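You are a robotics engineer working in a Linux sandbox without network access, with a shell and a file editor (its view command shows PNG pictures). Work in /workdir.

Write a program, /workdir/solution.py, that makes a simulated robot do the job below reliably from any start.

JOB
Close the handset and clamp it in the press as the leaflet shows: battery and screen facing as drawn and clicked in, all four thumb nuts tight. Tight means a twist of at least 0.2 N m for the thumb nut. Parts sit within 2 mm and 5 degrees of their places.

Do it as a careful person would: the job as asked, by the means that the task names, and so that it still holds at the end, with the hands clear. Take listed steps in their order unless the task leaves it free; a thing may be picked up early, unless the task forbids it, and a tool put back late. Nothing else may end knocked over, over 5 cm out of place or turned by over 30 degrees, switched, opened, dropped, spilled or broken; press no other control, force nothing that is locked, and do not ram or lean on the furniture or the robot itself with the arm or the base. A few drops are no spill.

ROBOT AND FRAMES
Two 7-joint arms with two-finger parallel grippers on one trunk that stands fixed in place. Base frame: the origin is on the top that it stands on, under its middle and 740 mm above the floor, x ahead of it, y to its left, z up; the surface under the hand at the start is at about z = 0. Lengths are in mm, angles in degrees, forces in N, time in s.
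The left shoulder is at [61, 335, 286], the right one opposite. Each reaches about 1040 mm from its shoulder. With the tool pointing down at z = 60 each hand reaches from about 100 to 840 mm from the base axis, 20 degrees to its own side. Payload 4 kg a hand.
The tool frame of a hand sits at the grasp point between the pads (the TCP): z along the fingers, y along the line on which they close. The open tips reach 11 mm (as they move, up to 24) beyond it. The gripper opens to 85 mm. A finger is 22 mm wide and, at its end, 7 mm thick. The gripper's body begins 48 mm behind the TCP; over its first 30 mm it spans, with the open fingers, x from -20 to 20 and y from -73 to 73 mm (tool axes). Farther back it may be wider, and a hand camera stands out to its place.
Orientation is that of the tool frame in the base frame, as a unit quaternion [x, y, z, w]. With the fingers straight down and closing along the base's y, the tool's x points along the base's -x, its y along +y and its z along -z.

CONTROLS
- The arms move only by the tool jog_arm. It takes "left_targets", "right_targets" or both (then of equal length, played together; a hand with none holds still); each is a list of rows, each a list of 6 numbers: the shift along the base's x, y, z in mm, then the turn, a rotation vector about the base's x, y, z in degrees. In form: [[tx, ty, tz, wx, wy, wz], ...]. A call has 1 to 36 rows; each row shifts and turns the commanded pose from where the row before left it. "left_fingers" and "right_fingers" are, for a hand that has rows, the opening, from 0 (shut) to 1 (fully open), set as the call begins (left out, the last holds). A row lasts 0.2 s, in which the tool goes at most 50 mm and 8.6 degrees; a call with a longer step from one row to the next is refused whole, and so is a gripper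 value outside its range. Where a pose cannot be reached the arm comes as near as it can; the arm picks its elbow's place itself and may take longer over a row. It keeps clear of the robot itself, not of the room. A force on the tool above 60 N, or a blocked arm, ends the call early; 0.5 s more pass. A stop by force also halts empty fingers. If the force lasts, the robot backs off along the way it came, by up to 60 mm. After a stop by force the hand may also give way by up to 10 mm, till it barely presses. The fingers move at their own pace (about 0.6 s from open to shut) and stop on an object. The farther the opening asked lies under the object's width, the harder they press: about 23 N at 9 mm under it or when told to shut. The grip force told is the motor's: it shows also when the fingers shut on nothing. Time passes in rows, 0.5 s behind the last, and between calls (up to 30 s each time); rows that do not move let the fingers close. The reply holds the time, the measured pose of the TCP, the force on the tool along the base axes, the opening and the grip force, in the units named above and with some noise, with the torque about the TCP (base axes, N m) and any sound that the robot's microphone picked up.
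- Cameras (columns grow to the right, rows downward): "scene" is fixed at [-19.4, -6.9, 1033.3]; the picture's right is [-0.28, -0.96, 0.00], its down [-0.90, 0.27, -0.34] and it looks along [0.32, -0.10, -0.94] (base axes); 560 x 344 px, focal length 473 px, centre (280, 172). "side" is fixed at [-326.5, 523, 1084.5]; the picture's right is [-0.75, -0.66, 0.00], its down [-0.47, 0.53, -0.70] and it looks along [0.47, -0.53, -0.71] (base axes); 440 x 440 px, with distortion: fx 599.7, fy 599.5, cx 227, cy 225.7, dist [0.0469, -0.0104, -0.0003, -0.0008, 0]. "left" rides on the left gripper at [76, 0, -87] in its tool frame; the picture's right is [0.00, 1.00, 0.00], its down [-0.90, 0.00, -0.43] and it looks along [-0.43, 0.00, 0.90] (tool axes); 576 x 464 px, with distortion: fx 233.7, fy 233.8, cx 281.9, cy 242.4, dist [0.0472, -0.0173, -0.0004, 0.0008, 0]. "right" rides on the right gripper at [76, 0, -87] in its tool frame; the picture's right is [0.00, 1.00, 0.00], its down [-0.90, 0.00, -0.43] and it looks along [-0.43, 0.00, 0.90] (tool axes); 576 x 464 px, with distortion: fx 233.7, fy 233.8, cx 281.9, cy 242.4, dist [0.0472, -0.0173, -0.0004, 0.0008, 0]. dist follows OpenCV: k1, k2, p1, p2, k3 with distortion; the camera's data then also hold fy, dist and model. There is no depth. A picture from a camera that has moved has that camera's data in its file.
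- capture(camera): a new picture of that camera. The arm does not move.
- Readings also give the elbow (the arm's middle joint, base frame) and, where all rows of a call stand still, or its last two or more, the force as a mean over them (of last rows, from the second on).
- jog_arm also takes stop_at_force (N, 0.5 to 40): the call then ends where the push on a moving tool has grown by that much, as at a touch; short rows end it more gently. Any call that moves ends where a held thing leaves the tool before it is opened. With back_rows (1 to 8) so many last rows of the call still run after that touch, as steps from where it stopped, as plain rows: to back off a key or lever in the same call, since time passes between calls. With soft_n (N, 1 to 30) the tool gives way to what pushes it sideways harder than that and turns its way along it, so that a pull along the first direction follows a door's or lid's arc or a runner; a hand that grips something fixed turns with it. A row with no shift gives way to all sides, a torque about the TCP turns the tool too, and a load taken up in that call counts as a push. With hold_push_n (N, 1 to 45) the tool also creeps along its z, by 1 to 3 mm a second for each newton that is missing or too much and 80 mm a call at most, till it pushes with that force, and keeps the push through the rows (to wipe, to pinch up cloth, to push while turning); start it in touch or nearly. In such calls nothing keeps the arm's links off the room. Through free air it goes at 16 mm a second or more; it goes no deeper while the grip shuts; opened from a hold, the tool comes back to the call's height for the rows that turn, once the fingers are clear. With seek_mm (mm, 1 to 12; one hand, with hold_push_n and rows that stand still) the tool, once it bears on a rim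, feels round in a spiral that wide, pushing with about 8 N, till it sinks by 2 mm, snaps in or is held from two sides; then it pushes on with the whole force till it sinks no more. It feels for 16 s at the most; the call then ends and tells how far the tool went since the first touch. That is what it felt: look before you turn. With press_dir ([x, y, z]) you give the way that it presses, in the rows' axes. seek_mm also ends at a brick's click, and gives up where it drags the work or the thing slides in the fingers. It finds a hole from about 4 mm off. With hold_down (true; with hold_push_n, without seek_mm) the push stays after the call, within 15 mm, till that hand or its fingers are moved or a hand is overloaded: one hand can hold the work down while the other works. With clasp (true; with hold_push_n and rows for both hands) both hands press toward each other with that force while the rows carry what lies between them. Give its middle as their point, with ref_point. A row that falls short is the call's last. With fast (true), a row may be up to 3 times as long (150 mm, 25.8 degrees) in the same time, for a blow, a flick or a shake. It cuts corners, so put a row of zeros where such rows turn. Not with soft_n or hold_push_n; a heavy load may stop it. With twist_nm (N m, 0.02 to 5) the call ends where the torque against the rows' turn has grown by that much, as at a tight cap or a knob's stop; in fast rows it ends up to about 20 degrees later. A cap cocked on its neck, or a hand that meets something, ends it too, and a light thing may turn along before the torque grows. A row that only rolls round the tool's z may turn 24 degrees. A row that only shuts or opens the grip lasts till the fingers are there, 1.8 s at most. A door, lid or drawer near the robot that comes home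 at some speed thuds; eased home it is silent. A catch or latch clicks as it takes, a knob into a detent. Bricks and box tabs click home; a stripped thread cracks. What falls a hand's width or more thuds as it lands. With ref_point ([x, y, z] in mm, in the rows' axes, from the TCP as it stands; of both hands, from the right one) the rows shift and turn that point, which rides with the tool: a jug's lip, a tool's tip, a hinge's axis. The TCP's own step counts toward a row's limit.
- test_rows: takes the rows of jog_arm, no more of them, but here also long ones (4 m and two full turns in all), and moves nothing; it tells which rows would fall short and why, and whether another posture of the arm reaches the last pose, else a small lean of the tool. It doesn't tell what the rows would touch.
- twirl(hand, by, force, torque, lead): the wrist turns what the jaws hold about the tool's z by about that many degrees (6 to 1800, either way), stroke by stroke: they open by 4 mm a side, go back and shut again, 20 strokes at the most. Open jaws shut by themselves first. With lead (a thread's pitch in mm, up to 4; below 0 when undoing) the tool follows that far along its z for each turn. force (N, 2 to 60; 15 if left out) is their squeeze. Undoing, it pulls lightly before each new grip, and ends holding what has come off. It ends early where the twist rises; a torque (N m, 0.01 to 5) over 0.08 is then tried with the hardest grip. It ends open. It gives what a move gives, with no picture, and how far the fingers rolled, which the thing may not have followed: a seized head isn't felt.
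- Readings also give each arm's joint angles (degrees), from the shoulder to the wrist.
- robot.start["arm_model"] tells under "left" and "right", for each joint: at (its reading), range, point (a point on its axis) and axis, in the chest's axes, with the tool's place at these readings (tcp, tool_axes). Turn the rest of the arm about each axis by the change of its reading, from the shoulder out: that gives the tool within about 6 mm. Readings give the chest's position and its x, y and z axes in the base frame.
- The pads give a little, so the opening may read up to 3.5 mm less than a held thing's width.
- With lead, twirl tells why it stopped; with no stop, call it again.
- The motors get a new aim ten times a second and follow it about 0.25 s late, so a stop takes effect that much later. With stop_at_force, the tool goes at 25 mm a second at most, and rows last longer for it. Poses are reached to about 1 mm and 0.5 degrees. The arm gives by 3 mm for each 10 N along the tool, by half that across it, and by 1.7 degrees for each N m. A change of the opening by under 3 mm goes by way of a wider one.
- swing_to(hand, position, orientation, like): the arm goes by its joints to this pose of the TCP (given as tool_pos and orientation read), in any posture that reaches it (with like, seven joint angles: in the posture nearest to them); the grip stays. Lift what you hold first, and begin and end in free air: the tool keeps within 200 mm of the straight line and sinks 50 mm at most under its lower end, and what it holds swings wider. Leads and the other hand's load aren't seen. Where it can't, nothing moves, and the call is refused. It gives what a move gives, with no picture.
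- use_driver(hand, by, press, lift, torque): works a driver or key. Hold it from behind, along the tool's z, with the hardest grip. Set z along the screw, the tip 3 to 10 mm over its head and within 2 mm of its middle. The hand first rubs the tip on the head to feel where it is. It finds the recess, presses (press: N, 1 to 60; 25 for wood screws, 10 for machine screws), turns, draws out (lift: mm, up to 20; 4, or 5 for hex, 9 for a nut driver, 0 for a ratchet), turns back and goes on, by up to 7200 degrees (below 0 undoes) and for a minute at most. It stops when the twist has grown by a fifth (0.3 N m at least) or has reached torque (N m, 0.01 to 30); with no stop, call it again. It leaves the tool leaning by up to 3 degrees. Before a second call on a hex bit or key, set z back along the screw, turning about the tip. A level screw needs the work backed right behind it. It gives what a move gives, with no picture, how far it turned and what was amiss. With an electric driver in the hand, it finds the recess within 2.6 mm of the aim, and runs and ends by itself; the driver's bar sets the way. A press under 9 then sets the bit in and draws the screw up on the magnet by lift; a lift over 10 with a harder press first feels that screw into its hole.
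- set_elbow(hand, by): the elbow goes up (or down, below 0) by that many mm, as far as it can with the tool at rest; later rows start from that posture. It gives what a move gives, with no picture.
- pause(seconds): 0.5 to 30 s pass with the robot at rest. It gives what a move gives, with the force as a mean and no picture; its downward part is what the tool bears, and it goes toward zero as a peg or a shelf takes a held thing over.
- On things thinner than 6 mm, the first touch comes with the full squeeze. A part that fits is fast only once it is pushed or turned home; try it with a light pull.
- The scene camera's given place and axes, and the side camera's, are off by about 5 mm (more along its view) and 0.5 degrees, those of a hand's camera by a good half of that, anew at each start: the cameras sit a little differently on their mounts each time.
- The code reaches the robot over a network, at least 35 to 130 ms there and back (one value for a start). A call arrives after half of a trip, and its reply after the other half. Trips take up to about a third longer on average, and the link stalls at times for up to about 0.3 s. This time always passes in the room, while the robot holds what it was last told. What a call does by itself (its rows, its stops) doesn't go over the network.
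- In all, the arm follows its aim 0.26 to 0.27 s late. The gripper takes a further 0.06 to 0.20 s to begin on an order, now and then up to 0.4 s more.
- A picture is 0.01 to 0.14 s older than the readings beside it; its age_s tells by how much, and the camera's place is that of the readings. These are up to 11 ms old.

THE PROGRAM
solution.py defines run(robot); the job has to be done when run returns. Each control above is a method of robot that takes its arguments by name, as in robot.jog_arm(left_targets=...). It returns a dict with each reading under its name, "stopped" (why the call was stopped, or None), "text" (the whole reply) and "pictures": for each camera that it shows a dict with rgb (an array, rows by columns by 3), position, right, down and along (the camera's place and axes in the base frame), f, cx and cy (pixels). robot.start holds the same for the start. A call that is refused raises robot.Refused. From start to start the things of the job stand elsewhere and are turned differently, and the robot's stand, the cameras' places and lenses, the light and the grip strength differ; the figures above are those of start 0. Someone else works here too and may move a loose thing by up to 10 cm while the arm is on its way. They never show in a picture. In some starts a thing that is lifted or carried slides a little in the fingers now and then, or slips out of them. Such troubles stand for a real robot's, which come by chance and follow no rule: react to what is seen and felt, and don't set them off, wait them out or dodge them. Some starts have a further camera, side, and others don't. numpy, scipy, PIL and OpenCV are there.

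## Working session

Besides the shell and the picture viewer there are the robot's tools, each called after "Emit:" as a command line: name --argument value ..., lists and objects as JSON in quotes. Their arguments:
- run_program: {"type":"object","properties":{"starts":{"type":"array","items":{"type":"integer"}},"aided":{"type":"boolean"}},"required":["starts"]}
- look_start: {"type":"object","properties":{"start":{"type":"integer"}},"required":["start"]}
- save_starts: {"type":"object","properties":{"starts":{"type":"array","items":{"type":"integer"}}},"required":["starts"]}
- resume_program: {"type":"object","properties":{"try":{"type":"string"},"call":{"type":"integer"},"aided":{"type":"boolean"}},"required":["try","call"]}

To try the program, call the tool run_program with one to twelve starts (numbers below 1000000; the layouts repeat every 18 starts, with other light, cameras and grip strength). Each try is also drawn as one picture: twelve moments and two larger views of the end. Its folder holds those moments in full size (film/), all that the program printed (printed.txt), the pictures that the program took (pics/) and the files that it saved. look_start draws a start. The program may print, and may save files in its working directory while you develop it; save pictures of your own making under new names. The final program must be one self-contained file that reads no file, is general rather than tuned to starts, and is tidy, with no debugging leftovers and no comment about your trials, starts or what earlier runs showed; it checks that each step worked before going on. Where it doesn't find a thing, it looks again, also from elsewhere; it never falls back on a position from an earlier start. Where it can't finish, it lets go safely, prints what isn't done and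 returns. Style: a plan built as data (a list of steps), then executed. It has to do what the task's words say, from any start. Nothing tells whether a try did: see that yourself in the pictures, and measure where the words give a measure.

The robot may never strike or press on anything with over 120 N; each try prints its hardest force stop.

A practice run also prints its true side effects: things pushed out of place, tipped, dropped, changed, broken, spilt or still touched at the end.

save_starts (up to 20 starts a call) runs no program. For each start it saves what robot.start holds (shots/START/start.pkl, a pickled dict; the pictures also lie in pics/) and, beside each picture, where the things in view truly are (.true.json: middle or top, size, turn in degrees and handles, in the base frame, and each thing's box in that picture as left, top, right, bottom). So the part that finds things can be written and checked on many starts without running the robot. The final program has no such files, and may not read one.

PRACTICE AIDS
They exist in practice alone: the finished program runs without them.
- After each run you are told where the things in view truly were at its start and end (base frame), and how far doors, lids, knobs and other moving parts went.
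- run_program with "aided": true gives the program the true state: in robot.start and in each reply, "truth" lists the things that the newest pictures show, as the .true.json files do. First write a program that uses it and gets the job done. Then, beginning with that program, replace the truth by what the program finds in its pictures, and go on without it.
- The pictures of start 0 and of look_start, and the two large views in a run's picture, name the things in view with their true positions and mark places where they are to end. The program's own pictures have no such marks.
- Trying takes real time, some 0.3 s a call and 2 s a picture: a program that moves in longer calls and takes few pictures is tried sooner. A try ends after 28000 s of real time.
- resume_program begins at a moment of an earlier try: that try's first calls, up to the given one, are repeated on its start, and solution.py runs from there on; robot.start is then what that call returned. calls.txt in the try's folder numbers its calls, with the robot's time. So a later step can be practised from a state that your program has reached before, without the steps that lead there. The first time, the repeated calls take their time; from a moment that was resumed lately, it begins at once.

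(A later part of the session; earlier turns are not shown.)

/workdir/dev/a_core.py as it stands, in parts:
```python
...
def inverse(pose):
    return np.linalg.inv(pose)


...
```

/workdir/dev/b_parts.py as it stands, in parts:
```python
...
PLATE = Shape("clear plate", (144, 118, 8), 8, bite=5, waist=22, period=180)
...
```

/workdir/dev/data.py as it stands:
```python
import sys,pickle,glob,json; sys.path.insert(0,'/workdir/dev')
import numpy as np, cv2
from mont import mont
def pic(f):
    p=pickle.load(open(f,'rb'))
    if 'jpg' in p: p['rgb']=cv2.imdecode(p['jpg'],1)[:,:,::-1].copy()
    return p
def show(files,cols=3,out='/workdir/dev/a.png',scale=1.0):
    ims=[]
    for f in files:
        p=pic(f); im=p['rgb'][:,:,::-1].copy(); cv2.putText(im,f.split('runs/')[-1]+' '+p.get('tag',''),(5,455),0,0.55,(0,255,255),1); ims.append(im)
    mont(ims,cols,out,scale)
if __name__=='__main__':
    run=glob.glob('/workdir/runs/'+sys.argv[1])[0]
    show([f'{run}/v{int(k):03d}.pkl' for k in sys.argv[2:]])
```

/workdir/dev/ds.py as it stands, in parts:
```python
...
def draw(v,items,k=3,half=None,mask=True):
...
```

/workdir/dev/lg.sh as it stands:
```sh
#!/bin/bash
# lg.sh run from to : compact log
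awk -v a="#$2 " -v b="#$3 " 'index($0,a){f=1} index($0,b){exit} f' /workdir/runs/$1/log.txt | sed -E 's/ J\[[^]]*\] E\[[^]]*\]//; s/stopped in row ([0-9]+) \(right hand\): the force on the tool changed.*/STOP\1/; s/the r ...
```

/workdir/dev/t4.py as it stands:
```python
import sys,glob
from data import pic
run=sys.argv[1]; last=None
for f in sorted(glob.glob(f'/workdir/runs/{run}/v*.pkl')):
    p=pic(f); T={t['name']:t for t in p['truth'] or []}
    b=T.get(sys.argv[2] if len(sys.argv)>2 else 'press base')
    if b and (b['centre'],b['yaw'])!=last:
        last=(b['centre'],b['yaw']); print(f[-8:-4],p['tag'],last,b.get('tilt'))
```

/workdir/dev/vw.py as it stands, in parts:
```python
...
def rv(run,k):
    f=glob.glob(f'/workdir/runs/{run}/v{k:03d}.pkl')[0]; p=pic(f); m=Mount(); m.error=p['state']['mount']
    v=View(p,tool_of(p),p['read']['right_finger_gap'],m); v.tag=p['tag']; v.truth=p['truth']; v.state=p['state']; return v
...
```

View /workdir/dev/a.png

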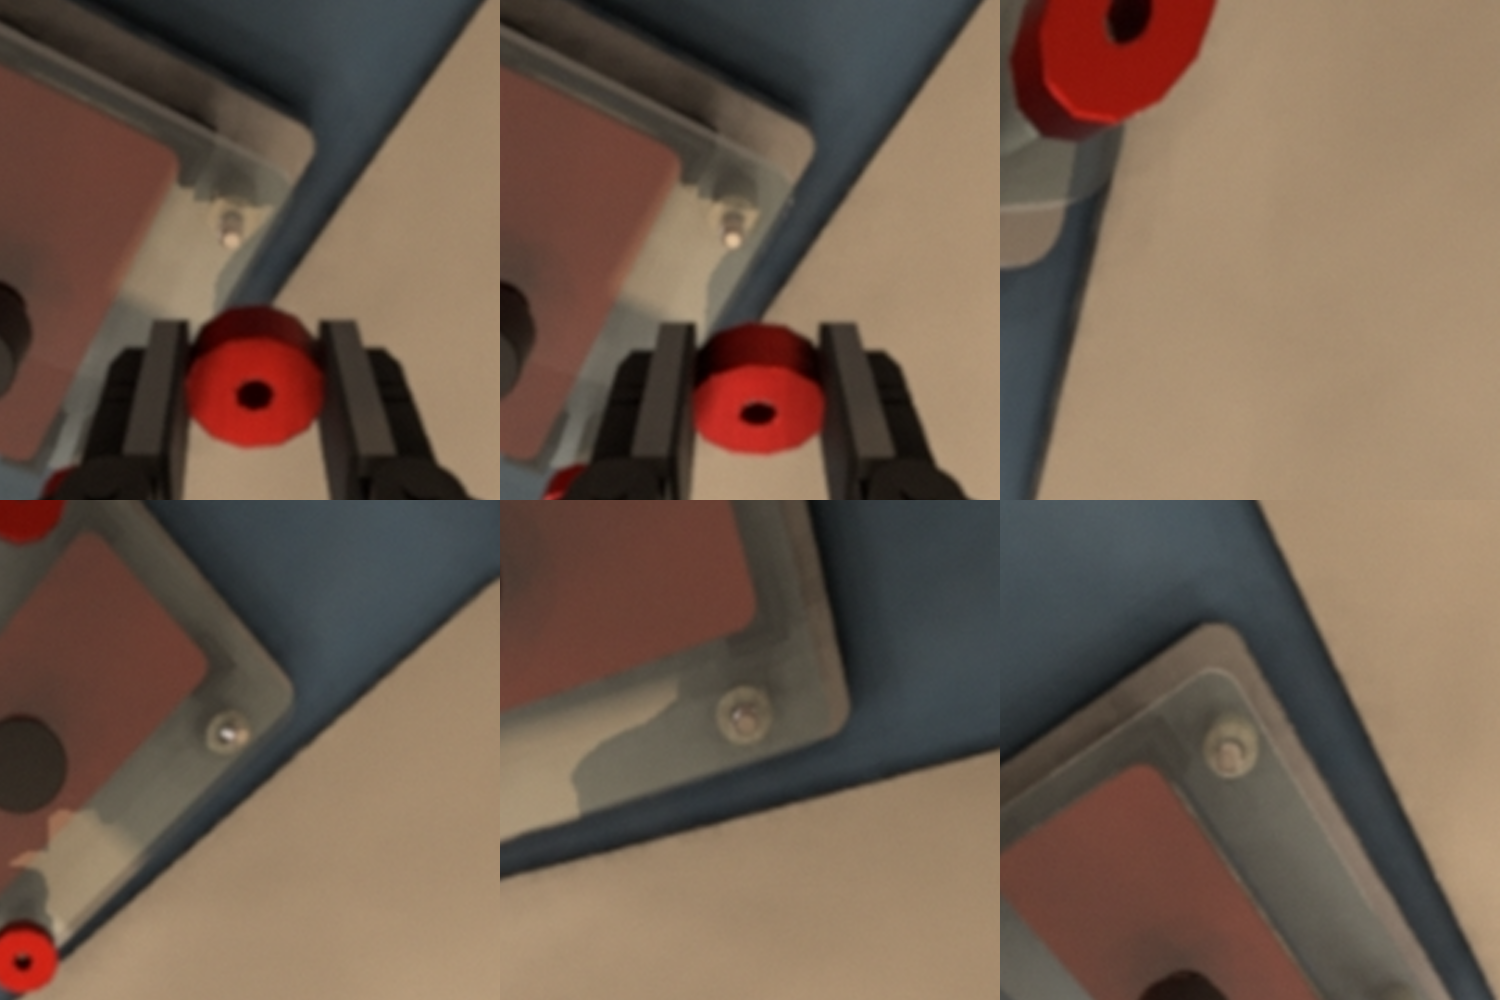

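```bash
cd /workdir/dev; for s in 55 56 60; do python t4.py 041_start$s "press plate"; done; ./lg.sh 041_start55 249 325 200 | grep -v "fing=85\|capture.*survey"; echo; ./lg.sh 041_start56 410 564 200 | grep -v "fing=85\|capture.*survey\|set_e"
```

```text
v000 find_press  ([357.0, -336.0, 22.0], -109.0) 0
v031 confirm sleeve ([310.0, -310.0, 22.0], -107.0) 0
v058 gauge clear plate ([294.0, -155.0, 107.0], -90.0) 0
v059 inspect clear plate ([294.0, -156.0, 52.0], -90.0) 0
v066 check_press  ([295.0, -156.0, 52.0], -90.0) 0
v068 check_press  ([295.0, -156.0, 52.0], -89.0) 0
v071 check_press  ([295.0, -157.0, 52.0], -89.0) 0
v000 find_press  ([423.0, -290.0, 22.0], -90.0) 0
v079 confirm clear plate ([354.0, -334.0, 22.0], -86.0) 0
v094 gauge clear plate ([344.0, -106.0, 103.0], -90.0) 0
v095 set_aside clear plate ([354.0, -333.0, 22.0], -82.0) 0
v113 gauge clear plate ([346.0, -105.0, 108.0], -90.0) 1
v114 inspect clear plate ([345.0, -105.0, 52.0], -89.0) 0
v119 confirm thumb nut ([345.0, -106.0, 52.0], -89.0) 0
v127 confirm thumb nut ([344.0, -106.0, 52.0], -89.0) 0
v000 find_press  ([373.0, -290.0, 22.0], -90.0) 0
v037 confirm sleeve ([303.0, -287.0, 22.0], -89.0) 0
v058 gauge clear plate ([295.0, -106.0, 106.0], -90.0) 0
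v059 inspect clear plate ([294.0, -106.0, 52.0], -90.0) 0
  #249 capture v042 check_press 
@ check_press 
=== lay the clear plate on  (call 249, t 412)
  #250 j8 fing=40 t415/527 [356.6, -335.9, 98.8] h-3.4 tilt0.5 gap40.0 F[0 0 0] 
  #252 capture v043 confirm clear plate
SETBACK in confirm the clear plate is not where it was seen
SETBACK in pick the clear plate is not where it was seen
SETBACK in bring the clear plate is not where it was seen
PRINT lay the clear plate on: the clear plate is not where it was seen
  #254 j1 fing=50 t419/530 [356.5, -335.6, 98.8] h-3.6 tilt0.4 gap50.0 F[0 0 0] 
  #255 j10 stop=10 t422/531 [356.5, -335.3, 146.0] h-3.6 tilt0.4 gap50.0 F[0 0 0] 
  #257 capture v044 check_press 
@ check_press 
@ recover 
  #260 capture v045 inspect clear plate
  #263 capture v046 inspect clear plate
  #266 capture v047 inspect clear plate
@   measure score 0.00 err [ 0.4  0.4  0.   0.   0.  -0.1]
@ inspect clear plate NOT SEEN
@ survey 
@    clear plate [ 309.8 -309.7    9. ] slope 0 score 0.84 n6
@    thumb nut [ 416.4 -179.     7.5] slope 0 score 0.64 n7
@    thumb nut [ 363.4 -465.8    7.5] slope 0 score 0.62 n5
@    thumb nut [ 118.2 -199.1    7.5] slope 0 score 0.53 n8
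@    thumb nut [ 195.6 -305.4   12.5] slope 0 score 0.47 n8
  #294 j6 fing=40 t478/573 [309.4, -310.2, 96.3] h-2.1 tilt0.5 gap40.3 F[0 1 0] 
  #296 capture v057 confirm clear plate
@ confirm clear plate at [ 310.2 -309.4    9. ] slope 0.0 err [0.2 0.6 0. ] yaw -0.1 ttilt 0
  #297 j1 t480/575 [310.3, -309.7, 75.0] h-1.9 tilt0.3 gap40.3 F[0 1 1] 
  #298 j6 stop=6 t483/577 [310.8, -310.7, 49.8] h-2.5 tilt0.4 gap40.3 F[1 0 1] 
  #299 j1 t484/577 [309.8, -308.6, 49.9] h-2.1 tilt0.4 gap40.3 F[-1  0  1] 
  #300 j1 t485/577 [310.8, -309.6, 48.6] h-1.9 tilt0.4 gap40.3 F[0 0 0] 
  #301 j1 t486/578 [309.8, -309.6, 50.6] h-2.1 tilt0.3 gap40.3 F[1 0 0] 
  #302 j1 t486/578 [309.9, -309.7, 49.3] h-2.1 tilt0.3 gap40.3 F[ 0  0 -1] 
  #303 j1 fing=22 t488/579 [310.1, -309.8, 49.3] h-2.1 tilt0.2 gap28.0 F[0 0 0] 
  #304 j2 t489/580 [310.5, -309.5, 97.5] h-2.1 tilt0.3 gap28.0 F[ 0  1 -2] 
  #305 j5 t492/582 [294.6, -155.2, 134.2] h14.7 tilt0.4 gap28.0 F[ 0  0 -1] 
  #307 capture v058 gauge clear plate
@ gauge clear plate change [-0.7 -0.7 -1.9  0.8  1.7 -0.7] at [ 293.8 -154.5   95.9] slope 1.7 err [-0.2  0.5  1.9] yaw 0.4 ttilt 0
  #308 j1 t494/585 [296.4, -153.7, 95.5] h14.3 tilt1.7 gap28.0 F[ 0  0 -2] 
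  #309 j1 t495/585 [296.5, -154.5, 95.3] h14.3 tilt1.7 gap28.0 F[ 0  0 -3] 
  #310 j8 stop=7 t497/587 [295.8, -154.8, 80.2] h14.3 tilt1.7 gap28.0 F[ 0  1 -2] STOP8
@ lower short 2.8
  #311 j3 hold=5 seek=4 pres=[0, 0, -1] t503/595 [296.8, -155.0, 79.5] h13.9 tilt2.3 gap28.0 F[-1  0  0] went: [0.9, 0.0, -0.4] | stopped in row 3 (right hand): it sank and bears again, or is held fro
  #312 j3 stop=7 t504/596 [296.8, -154.9, 79.2] h13.9 tilt2.3 gap28.0 F[ 0  1 -1] STOP3
@ lower short 1.8
  #313 j3 hold=5 seek=4 pres=[0, 0, -1] t510/608 [295.5, -155.3, 79.1] h12.9 tilt1.6 gap28.0 F[ 0  0 -2] went: [-1.5, -0.5, -0.1] | stopped in row 3 (right hand): it sank and bears again, or is held f
  #314 j2 stop=7 t512/609 [295.5, -155.2, 79.2] h13.0 tilt1.6 gap28.0 F[ 1 -1  0] STOP2
@ lower short 1.8
  #315 j1 fing=36 t512/610 [295.5, -155.3, 79.1] h13.0 tilt1.6 gap36.3 F[0 0 0] 
  #316 j2 t514/610 [295.9, -154.7, 127.4] h13.0 tilt1.6 gap36.3 F[ 1  1 -1] 
  #319 capture v059 inspect clear plate
  #322 capture v060 inspect clear plate

  #410 capture v078 check_press 
@ check_press 
=== lay the clear plate on  (call 410, t 649)
  #411 j12 fing=40 t654/736 [424.8, -290.6, 98.0] h0.3 tilt0.3 gap39.6 F[ 0 -1  0] 
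  #413 capture v079 confirm clear plate
SETBACK in confirm the clear plate is not where it was seen
SETBACK in pick the clear plate is not where it was seen
SETBACK in bring the clear plate is not where it was seen
PRINT lay the clear plate on: the clear plate is not where it was seen
  #415 j1 fing=50 t658/740 [424.7, -290.5, 98.0] h0.1 tilt0.3 gap49.6 F[ 1  0 -1] 
  #416 j10 stop=10 t660/741 [424.7, -290.3, 144.6] h0.1 tilt0.4 gap49.6 F[0 1 0] 
  #418 capture v080 check_press 
@ check_press 
@ recover 
  #421 capture v081 inspect clear plate
  #424 capture v082 inspect clear plate
  #427 capture v083 inspect clear plate
@   measure score 0.00 err [-0.5  0.5  0.   0.   0.  -0.5]
@ inspect clear plate NOT SEEN
@ survey 
@    clear plate [ 354.7 -334.2    9. ] slope 0 score 0.89 n5
@    thumb nut [185.3 -81.3   7.5] slope 0 score 0.79 n8
@    thumb nut [ 240.9 -292.7   12.5] slope 0 score 0.73 n5
@    thumb nut [ 152.8 -235.4    7.5] slope 0 score 0.70 n7
@    thumb nut [ 117.7 -103.3    7.5] slope 0 score 0.63 n4
  #455 j7 fing=40 t715/780 [355.3, -332.9, 97.7] h3.8 tilt0.3 gap39.6 F[ 0  0 -1] 
  #457 capture v093 confirm clear plate
@ confirm clear plate at [ 354.3 -334.2    9. ] slope 0.0 err [ 0.3 -0.2  0. ] yaw -0.2 ttilt 0
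  #458 j1 t717/782 [353.2, -334.8, 75.1] h3.7 tilt0.4 gap39.6 F[-1  1  0] 
  #459 j6 stop=6 t719/783 [355.8, -335.2, 50.5] h3.7 tilt0.4 gap39.6 F[0 0 0] 
  #460 j1 t720/783 [354.2, -334.3, 49.7] h3.7 tilt0.3 gap39.6 F[0 0 1] 
  #461 j1 fing=23 t721/784 [354.3, -334.3, 49.9] h3.7 tilt0.3 gap27.8 F[0 0 0] 
  #462 j2 t722/785 [352.0, -333.2, 98.9] h3.7 tilt0.3 gap27.8 F[ 0  1 -2] 
  #463 j7 t725/787 [344.6, -106.0, 135.3] h0.3 tilt0.3 gap27.8 F[ 1  0 -1] 
  #465 capture v094 gauge clear plate
@ gauge clear plate change [ 0.1 -0.6  0.6  0.7  0.2  0.4] at [ 344.9 -105.5   93.9] slope 0.6 err [0.9 0.5 4.9] yaw -0.0 ttilt 0
  #466 j1 t727/789 [346.6, -103.8, 97.5] h0.3 tilt0.7 gap27.8 F[ 0 -2  0] 
  #467 j1 t728/790 [346.1, -105.0, 98.1] h0.6 tilt0.9 gap27.8 F[-1  2 -2] 
  #468 j8 stop=7 t730/792 [346.7, -105.4, 87.3] h0.6 tilt1.0 gap27.8 F[-1  1 -1] STOP6
@ lower short 7.0
  #469 j3 hold=5 seek=4 pres=[0, 0, -1] t738/804 [346.3, -105.6, 85.4] h-0.2 tilt0.9 gap27.8 F[ 0  1 -1] went: [-0.7, -0.1, -1.9] | stopped in row 3 (right hand): it sank and bears again, or is held f
  #470 j4 stop=7 t740/805 [346.1, -105.5, 85.1] h-0.3 tilt0.8 gap27.8 F[0 0 2] STOP3
@ lower short 4.8
  #471 j3 hold=5 seek=4 pres=[0, 0, -1] t757/830 [345.6, -105.0, 84.7] h-2.4 tilt1.6 gap27.8 F[-3  1  6] went: [-0.5, 0.7, -0.2]
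  #472 j3 stop=7 t758/831 [345.5, -104.8, 84.9] h-2.2 tilt1.5 gap27.8 F[-2  2  0] STOP3
@ lower short 4.6
PRINT lay the clear plate on: the clear plate did not go down into its place
  #474 j10 stop=10 t762/835 [346.7, -105.4, 133.0] h-1.7 tilt1.5 gap27.8 F[ 1  1 -2] 
  #475 j7 t764/837 [353.6, -335.2, 98.4] h3.9 tilt0.8 gap27.8 F[ 0  0 -2] 
  #476 j1 t765/837 [354.4, -333.4, 72.0] h4.4 tilt0.6 gap27.8 F[ 0 -1 -2] 
  #477 j12 stop=4 t767/839 [355.0, -333.4, 55.4] h4.4 tilt0.6 gap27.8 F[ 1  1 -2] STOP8
@ lower short 13.1
  #478 j1 fing=36 t769/839 [355.0, -333.4, 55.4] h4.4 tilt0.6 gap36.4 F[-1  0  0] 
  #479 j2 t770/840 [354.9, -331.7, 101.9] h4.4 tilt0.6 gap36.4 F[0 0 0] 
  #482 capture v095 set_aside clear plate
  #485 capture v096 set_aside clear plate
  #488 capture v097 set_aside clear plate
@ set_aside 
  #490 capture v098 check_press 
  #493 capture v099 check_press 
@ check_press 
@ recover 
  #496 capture v100 inspect clear plate
  #499 capture v101 inspect clear plate
  #502 capture v102 inspect clear plate
@   measure score 0.00 err [-0.3  1.   0.   0.   0.  -0.7]
@ inspect clear plate NOT SEEN
@ survey 
@    clear plate [ 355.4 -333.4    9. ] slope 0 score 0.89 n5
@    thumb nut [185.2 -81.4   7.5] slope 0 score 0.79 n8
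@    thumb nut [ 241.  -292.9   12.5] slope 0 score 0.73 n5
@    thumb nut [ 152.9 -235.5    7.5] slope 0 score 0.70 n7
@    thumb nut [ 117.5 -103.3    7.5] slope 0 score 0.64 n4
  #530 j9 fing=40 t854/917 [354.9, -333.9, 99.9] h-22.1 tilt0.5 gap40.3 F[0 0 0] 
  #532 capture v112 confirm clear plate
@ confirm clear plate at [ 355.1 -333.6    9. ] slope 0.0 err [ 1.1 -0.6  0. ] yaw 0.1 ttilt 0
  #533 j1 t857/920 [351.9, -332.1, 74.6] h-21.9 tilt0.3 gap40.3 F[0 0 1] 
  #534 j6 stop=6 t859/920 [356.6, -333.3, 49.0] h-22.0 tilt0.5 gap40.3 F[0 0 0] 
  #535 j1 t860/921 [355.4, -333.0, 50.0] h-22.0 tilt0.2 gap40.3 F[0 0 0] 
  #536 j1 t861/921 [354.3, -334.4, 49.2] h-22.0 tilt0.4 gap40.3 F[0 0 1] 
  #537 j1 t862/922 [355.2, -334.4, 48.8] h-22.0 tilt0.2 gap40.3 F[0 0 0] 
  #538 j1 t862/922 [355.2, -333.1, 50.5] h-21.9 tilt0.2 gap40.3 F[ 0 -1  0] 
  #539 j1 t863/923 [354.2, -332.8, 49.3] h-21.4 tilt0.5 gap40.3 F[0 0 0] 
  #540 j1 t864/923 [356.3, -333.3, 49.5] h-22.0 tilt0.4 gap40.3 F[-1  1  1] 
  #541 j1 fing=23 t865/924 [356.5, -333.2, 49.5] h-21.9 tilt0.4 gap27.6 F[1 1 2] 
  #542 j2 t866/926 [355.6, -333.2, 97.5] h-21.9 tilt0.3 gap27.6 F[ 0  0 -1] 
  #543 j7 t869/928 [346.9, -105.9, 135.7] h-30.1 tilt0.3 gap27.6 F[ 1  0 -2] 
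  #545 capture v113 gauge clear plate
@ gauge clear plate change [ 0.7  0.6 -2.3 -0.3  0.6 -0.1] at [ 346.4 -106.5   97.5] slope 0.8 err [ 0.4 -1.5  3.5] yaw 0.0 ttilt 1
  #546 j2 t872/930 [347.6, -104.8, 94.9] h-30.0 tilt0.8 gap27.6 F[ 0  1 -1] 
  #547 j1 t872/931 [346.9, -105.7, 95.3] h-30.1 tilt0.8 gap27.6 F[ 0  0 -2] 
  #548 j1 t874/931 [346.5, -104.4, 95.2] h-30.1 tilt0.6 gap27.6 F[ 0  1 -2] 
  #549 j8 stop=7 t875/932 [346.8, -104.0, 94.7] h-30.0 tilt0.5 gap27.6 F[ 0 -1  0] STOP3
@ lower short 17.5
  #550 j3 hold=5 seek=4 pres=[0, 0, -1] t880/938 [345.8, -106.3, 80.0] h-28.8 tilt0.2 gap27.6 F[-1  0 -2] went: [-0.6, -2.1, -14.4] | stopped in row 3 (right hand): it sank and bears again, or is held
  #551 j3 stop=7 t882/939 [345.8, -106.1, 80.0] h-28.8 tilt0.2 gap27.6 F[ 0  0 -2] STOP3
@ lower short 2.8
  #552 j3 hold=5 seek=4 pres=[0, 0, -1] t888/949 [346.0, -106.3, 79.7] h-27.0 tilt0.3 gap27.6 F[ 0  1 -2] went: [0.1, -0.3, 0.0] | stopped in row 3 (right hand): it sank and bears again, or is held fr
  #553 j3 stop=7 t889/951 [346.1, -106.1, 79.6] h-26.9 tilt0.3 gap27.6 F[ 1  0 -1] STOP3
@ lower short 2.4
  #554 j1 fing=36 t890/952 [345.8, -106.1, 79.6] h-26.9 tilt0.3 gap35.8 F[ 0  0 -1] 
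  #555 j2 t892/953 [344.3, -105.8, 128.4] h-26.9 tilt0.3 gap35.8 F[0 1 0] 
  #558 capture v114 inspect clear plate
  #561 capture v115 inspect clear plate
```

```bash
cd /workdir/dev; ./lg.sh 041_start60 259 346 200 | grep -v "fing=85\|capture.*survey\|set_e"; grep "@    clear" ../runs/041_start*/log.txt; diff <(sed -n '/def confirm/,/def reach/p' d_job.bak) <(sed -n '/def confirm/,/def reach/p' d_job.py) | head -60
```

```text
  #259 capture v042 check_press 
@ check_press 
=== lay the clear plate on  (call 259, t 381)
  #260 j9 fing=40 t385/463 [373.2, -289.0, 98.9] h0.2 tilt0.0 gap40.3 F[1 0 0] 
  #262 capture v043 confirm clear plate
SETBACK in confirm the clear plate is not where it was seen
SETBACK in pick the clear plate is not where it was seen
SETBACK in bring the clear plate is not where it was seen
PRINT lay the clear plate on: the clear plate is not where it was seen
  #264 j1 fing=50 t389/466 [373.2, -289.1, 98.8] h0.1 tilt0.0 gap50.3 F[0 0 0] 
  #265 j10 stop=10 t391/467 [372.8, -289.7, 146.9] h0.1 tilt0.0 gap50.3 F[0 0 0] 
  #267 capture v044 check_press 
@ check_press 
@ recover 
  #270 capture v045 inspect clear plate
  #273 capture v046 inspect clear plate
  #276 capture v047 inspect clear plate
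@   measure score 0.00 err [ 0.1  0.3  0.   0.   0.  -0.4]
@ inspect clear plate NOT SEEN
@ survey 
@    clear plate [ 302.6 -286.9    9. ] slope 0 score 0.90 n6
@    thumb nut [116.9 -47.6   7.5] slope 0 score 0.79 n6
@    thumb nut [ 192.  -237.3   12.5] slope 0 score 0.67 n7
@    thumb nut [ 108.1 -201.3    7.5] slope 0 score 0.67 n7
@    thumb nut [  82.1 -131.8    7.5] slope 0 score 0.55 n4
  #304 j6 fing=40 t447/516 [303.4, -285.7, 97.5] h16.6 tilt0.3 gap39.6 F[ 0 -1  1] 
  #306 capture v057 confirm clear plate
@ confirm clear plate at [ 302.6 -286.6    9. ] slope 0.0 err [-0.4  0.4  0. ] yaw 0.4 ttilt 0
  #307 j1 t449/518 [302.0, -286.4, 74.5] h16.1 tilt0.3 gap39.6 F[1 0 0] 
  #308 j5 stop=6 t450/518 [302.2, -286.4, 49.3] h16.6 tilt0.3 gap39.6 F[ 0 -1  0] 
  #309 j1 fing=22 t452/519 [302.1, -286.5, 49.5] h16.6 tilt0.3 gap28.2 F[-1  0  2] 
  #310 j2 t453/520 [302.0, -286.2, 98.5] h16.6 tilt0.2 gap28.2 F[ 1  0 -2] 
  #311 j5 t456/522 [294.3, -105.9, 133.4] h15.2 tilt0.3 gap28.2 F[ 1 -1 -2] 
  #313 capture v058 gauge clear plate
@ gauge clear plate change [-0.3  0.1 -1.5 -0.2 -0.5  0.1] at [ 294.4 -106.2   95. ] slope 0.7 err [-0.6 -0.2  2. ] yaw 0.1 ttilt 0
  #314 j1 t458/524 [294.2, -103.9, 95.3] h15.2 tilt0.8 gap28.2 F[ 0  0 -2] 
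  #315 j1 t459/525 [294.0, -105.4, 96.0] h15.1 tilt0.2 gap28.2 F[ 0  0 -2] 
  #316 j8 stop=7 t461/526 [293.8, -105.3, 79.7] h15.2 tilt0.2 gap28.2 F[0 0 1] STOP8
@ lower short 1.9
  #317 j3 hold=5 seek=4 pres=[0, 0, -1] t467/534 [293.8, -104.2, 79.6] h15.1 tilt0.1 gap28.2 F[ 0  0 -1] went: [0.2, 1.4, 0.1] | stopped in row 3 (right hand): it sank and bears again, or is held from
  #318 j2 stop=7 t468/536 [293.8, -104.2, 79.5] h15.1 tilt0.1 gap28.2 F[-1  1 -1] STOP2
@ lower short 1.7
  #319 j3 hold=5 seek=4 pres=[0, 0, -1] t485/563 [293.3, -105.9, 79.4] h11.8 tilt0.5 gap27.8 F[1 0 5] went: [-0.3, -1.7, -0.3]
  #320 j2 stop=7 t486/565 [293.3, -105.9, 79.4] h11.8 tilt0.5 gap27.8 F[ 1  1 -1] STOP2
@ lower short 1.6
  #321 j1 fing=36 t487/565 [292.3, -106.2, 79.3] h11.8 tilt0.8 gap35.8 F[0 0 0] 
  #322 j2 t488/566 [292.7, -105.6, 127.5] h11.9 tilt0.8 gap35.8 F[ 0 -2  0] 
  #325 capture v059 inspect clear plate
  #328 capture v060 inspect clear plate
  #331 capture v061 inspect clear plate
@   measure score 0.47 err [ -2.1  -1.  -18.   20.    1.2  -0. ]
@   measure score 0.47 err [  1.7   5.8  36.4 -19.1   7.2   3.1]
@   measure score 0.55 err [-0.9 -1.1  1.2 -0.  -0.   0.1]
@ inspect clear plate NOT SEEN
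PRINT lay the clear plate on: the clear plate is not seen in its place
  #334 j10 stop=10 t504/577 [261.9, -136.0, 158.1] h44.9 tilt0.2 gap85.0 F[0 1 1] 
  #336 capture v062 check_press 
@ check_press 
@ recover 
  #339 capture v063 inspect clear plate
  #342 capture v064 inspect clear plate
  #345 capture v065 inspect clear plate
@   measure score 0.48 err [-0.2 -0.2 -4.1 -3.7  3.2 -1.1]
@   measure score 0.32 err [ -1.6  -3.2   0.6 -14.2   2.5  -6.4]
@   measure score 0.85 err [ 2.5 -1.9 -9.  20.9 34.1 -0. ]
@   measure score 0.35 err [-1.1 -0.6  1.3 -1.5  1.3 -0.3]
@   measure score 0.52 err [ 0.  -0.4 -0.8  0.   0.  -0.1]
@ inspect clear plate off [-1.1 -1.4  0.   0.   0.  -0.1] at [ 293.4 -106.3   39. ] slope 0.0 err [-0.6 -0.3  0. ] yaw -0.1 ttilt 0
=== screw on nut 1  (call 345, t 516)
../runs/041_start54/log.txt:@    clear plate [ 403.3 -299.6    9. ] slope 0 score 0.83 n5
../runs/041_start55/log.txt:@    clear plate [ 356.9 -335.8    9. ] slope 0 score 0.79 n5
../runs/041_start55/log.txt:@    clear plate [ 309.8 -309.7    9. ] slope 0 score 0.84 n6
../runs/041_start56/log.txt:@    clear plate [ 424.2 -289.7    9. ] slope 0 score 0.88 n4
../runs/041_start56/log.txt:@    clear plate [ 424.3 -289.8    9. ] slope 0 score 0.86 n3
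../runs/041_start56/log.txt:@    clear plate [ 424.2 -289.9   10. ] slope 0 score 0.91 n6
../runs/041_start56/log.txt:@    clear plate [ 354.7 -334.2    9. ] slope 0 score 0.89 n5
../runs/041_start56/log.txt:@    clear plate [ 355.4 -333.4    9. ] slope 0 score 0.89 n5
../runs/041_start57/log.txt:@    clear plate [ 424.1 -289.8    9. ] slope 0 score 0.91 n4
../runs/041_start58/log.txt:@    clear plate [ 422.7 -289.8    9. ] slope 0 score 0.80 n4
../runs/041_start59/log.txt:@    clear plate [ 373.4 -239.4    9. ] slope 0 score 0.76 n4
../runs/041_start60/log.txt:@    clear plate [ 372.7 -290.     9. ] slope 0 score 0.86 n4
../runs/041_start60/log.txt:@    clear plate [ 302.6 -286.9    9. ] slope 0 score 0.90 n6
../runs/041_start61/log.txt:@    clear plate [ 422.9 -590.1    9. ] slope 0 score 0.82 n6
6,8c6,10
<         play = (3, 3, 0, 0, 0, 0 if shape.bore and not part.lying else 3)
<         pose = fit(shape, pose, [view], play, (3, 2, 1.5), axes=frame(pose[:3, 3]))
<         if score(shape, pose, view) < 0.25:
---
>         edge_on = shape.flat and abs(pose[:3, 2] @ view.tool[:3, 2]) < 0.5
>         if not edge_on:
>             play = (3, 3, 0, 0, 0, 0 if shape.bore and not part.lying else 3)
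>             pose = fit(shape, pose, [view], play, (3, 2, 1.5), axes=frame(pose[:3, 3]))
>         if not edge_on and score(shape, pose, view) < 0.25 or pose[:3, 2] @ part.pose[:3, 2] < 0.9:
13c15
<     def reach(self, part, tool):
---
>     def reach(self, tool, bite):
```

```bash
cd /workdir/dev; grep -h "@ gauge clear" ../runs/03[78]*/log.txt | cut -c1-150; echo; grep -h "@ gauge clear" ../runs/041*/log.txt | cut -c1-150; python - <<'E'
from vw import *
ims=[]
for run,k in (('041_start55',58),('041_start56',94)):
    v=rv(run,k); S=v.state; pose=v.tool@inverse(S['grip'])
    ims.append(cv2.resize(draw(v,[(PLATE,pose)],2,None,True),(900,725)))
cv2.imwrite('a.png',np.hstack(ims))
E
```

```text
@ gauge clear plate change [-0.3  0.1 -1.1 -0.2  1.3 -0.4] at [ 297.  -155.2   92.4] slope 1.5 err [ 0.  -0.2  1.4] yaw 0.6 ttilt 0 cpu 0.0
@ gauge clear plate change [ 0.2  0.2 -1.  -0.   0.1 -0.2] at [ 347.1 -405.8   95.4] slope 0.3 err [ 0.1 -0.8  1.4] yaw 0.1 ttilt 1 cpu 0.0
@ gauge clear plate change [-0.2 -0.2 -0.5  0.2  0.1 -0.1] at [ 345.8 -102.    93.3] slope 0.6 err [ 0.8 -0.   1.3] yaw 0.3 ttilt 1 cpu 0.0
@ gauge clear plate change [ 0.1  0.4 -0.3 -0.5  0.2 -0.2] at [ 345.1 -102.7   94.3] slope 0.8 err [ 0.1 -0.7  1.3] yaw -0.5 ttilt 1 cpu 0.0
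@ gauge clear plate change [-0.1  0.6 -0.3 -0.6  0.5  0.1] at [294.8 -57.2  94.3] slope 1.0 err [-0.2 -0.2  1.3] yaw -0.0 ttilt 1 cpu 0.0
@ gauge clear plate change [ 0.2 -0.2 -2.   0.2  0.7  0. ] at [ 297.2 -108.4   97.8] slope 0.8 err [1.2 0.6 2.8] yaw -0.3 ttilt 0 cpu 0.0
@ gauge clear plate change [-0.   0.1 -0.8 -0.2 -0.2 -0.1] at [346.4 -54.4  94.5] slope 0.2 err [0.4 0.6 1.5] yaw 0.1 ttilt 1 cpu 0.0
@ gauge clear plate change [-0.2 -0.2 -0.6  0.2  0.2 -0.3] at [344.6 -55.3  95.6] slope 0.2 err [-0.4 -0.3  0.6] yaw -0.4 ttilt 0 cpu 0.0
@ gauge clear plate change [-1.3  0.2 -1.1 -0.2  0.2 -0.1] at [ 344.9 -105.8   94. ] slope 0.3 err [-0.1 -0.8  1. ] yaw 0.1 ttilt 0 cpu 0.0
@ gauge clear plate change [-0.4  0.1 -1.   0.   0.2 -0.1] at [ 345.6 -404.8   95. ] slope 0.2 err [-0.4  0.2  1. ] yaw -0.5 ttilt 0 cpu 0.0
@ gauge clear plate change [-0.4 -0.4 -0.2  0.3  0.2 -0.1] at [ 347.2 -103.2   94. ] slope 0.5 err [ 0.2 -0.2  1. ] yaw -0.4 ttilt 1 cpu 0.0
@ gauge clear plate change [-0.3  0.5 -1.  -0.6 -0.5 -0. ] at [295.3 -55.5  93.5] slope 0.7 err [ 0.3 -0.5  1.5] yaw 0.3 ttilt 0 cpu 0.0

@ gauge clear plate change [-0.2  0.  -0.5 -0.   0.2 -0. ] at [ 344.8 -107.2   94.7] slope 0.1 err [-0.2 -0.2  0.7] yaw 0.1 ttilt 0 cpu 0.0
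@ gauge clear plate change [-0.7 -0.7 -1.9  0.8  1.7 -0.7] at [ 293.8 -154.5   95.9] slope 1.7 err [-0.2  0.5  1.9] yaw 0.4 ttilt 0 cpu 0.0
@ gauge clear plate change [ 0.1 -0.6  0.6  0.7  0.2  0.4] at [ 344.9 -105.5   93.9] slope 0.6 err [0.9 0.5 4.9] yaw -0.0 ttilt 0 cpu 0.0
@ gauge clear plate change [ 0.7  0.6 -2.3 -0.3  0.6 -0.1] at [ 346.4 -106.5   97.5] slope 0.8 err [ 0.4 -1.5  3.5] yaw 0.0 ttilt 1 cpu 0.0
@ gauge clear plate change [ 0.8 -0.  -0.7 -0.   0.  -0.1] at [ 346.  -102.7   94.4] slope 0.4 err [1.  0.3 1.4] yaw 0.0 ttilt 0 cpu 0.0
@ gauge clear plate change [ 0.5 -0.  -0.3  0.   0.4  0.3] at [ 345.6 -105.3   92.9] slope 0.7 err [-0.4 -0.3  0.9] yaw -0.2 ttilt 0 cpu 0.0
@ gauge clear plate change [-0.4 -0.1 -1.4  0.1 -0.3  0.1] at [294.1 -54.4  95.3] slope 0.4 err [0.1 0.6 2.3] yaw 0.4 ttilt 1 cpu 0.0
@ gauge clear plate change [-0.3  0.1 -1.5 -0.2 -0.5  0.1] at [ 294.4 -106.2   95. ] slope 0.7 err [-0.6 -0.2  2. ] yaw 0.1 ttilt 0 cpu 0.0
@ gauge clear plate change [-0.4  0.3 -0.8 -0.2  0.   0.1] at [ 345.  -403.7   91.6] slope 0.4 err [ 0.  -0.7  1.6] yaw -0.0 ttilt 0 cpu 0.0
```

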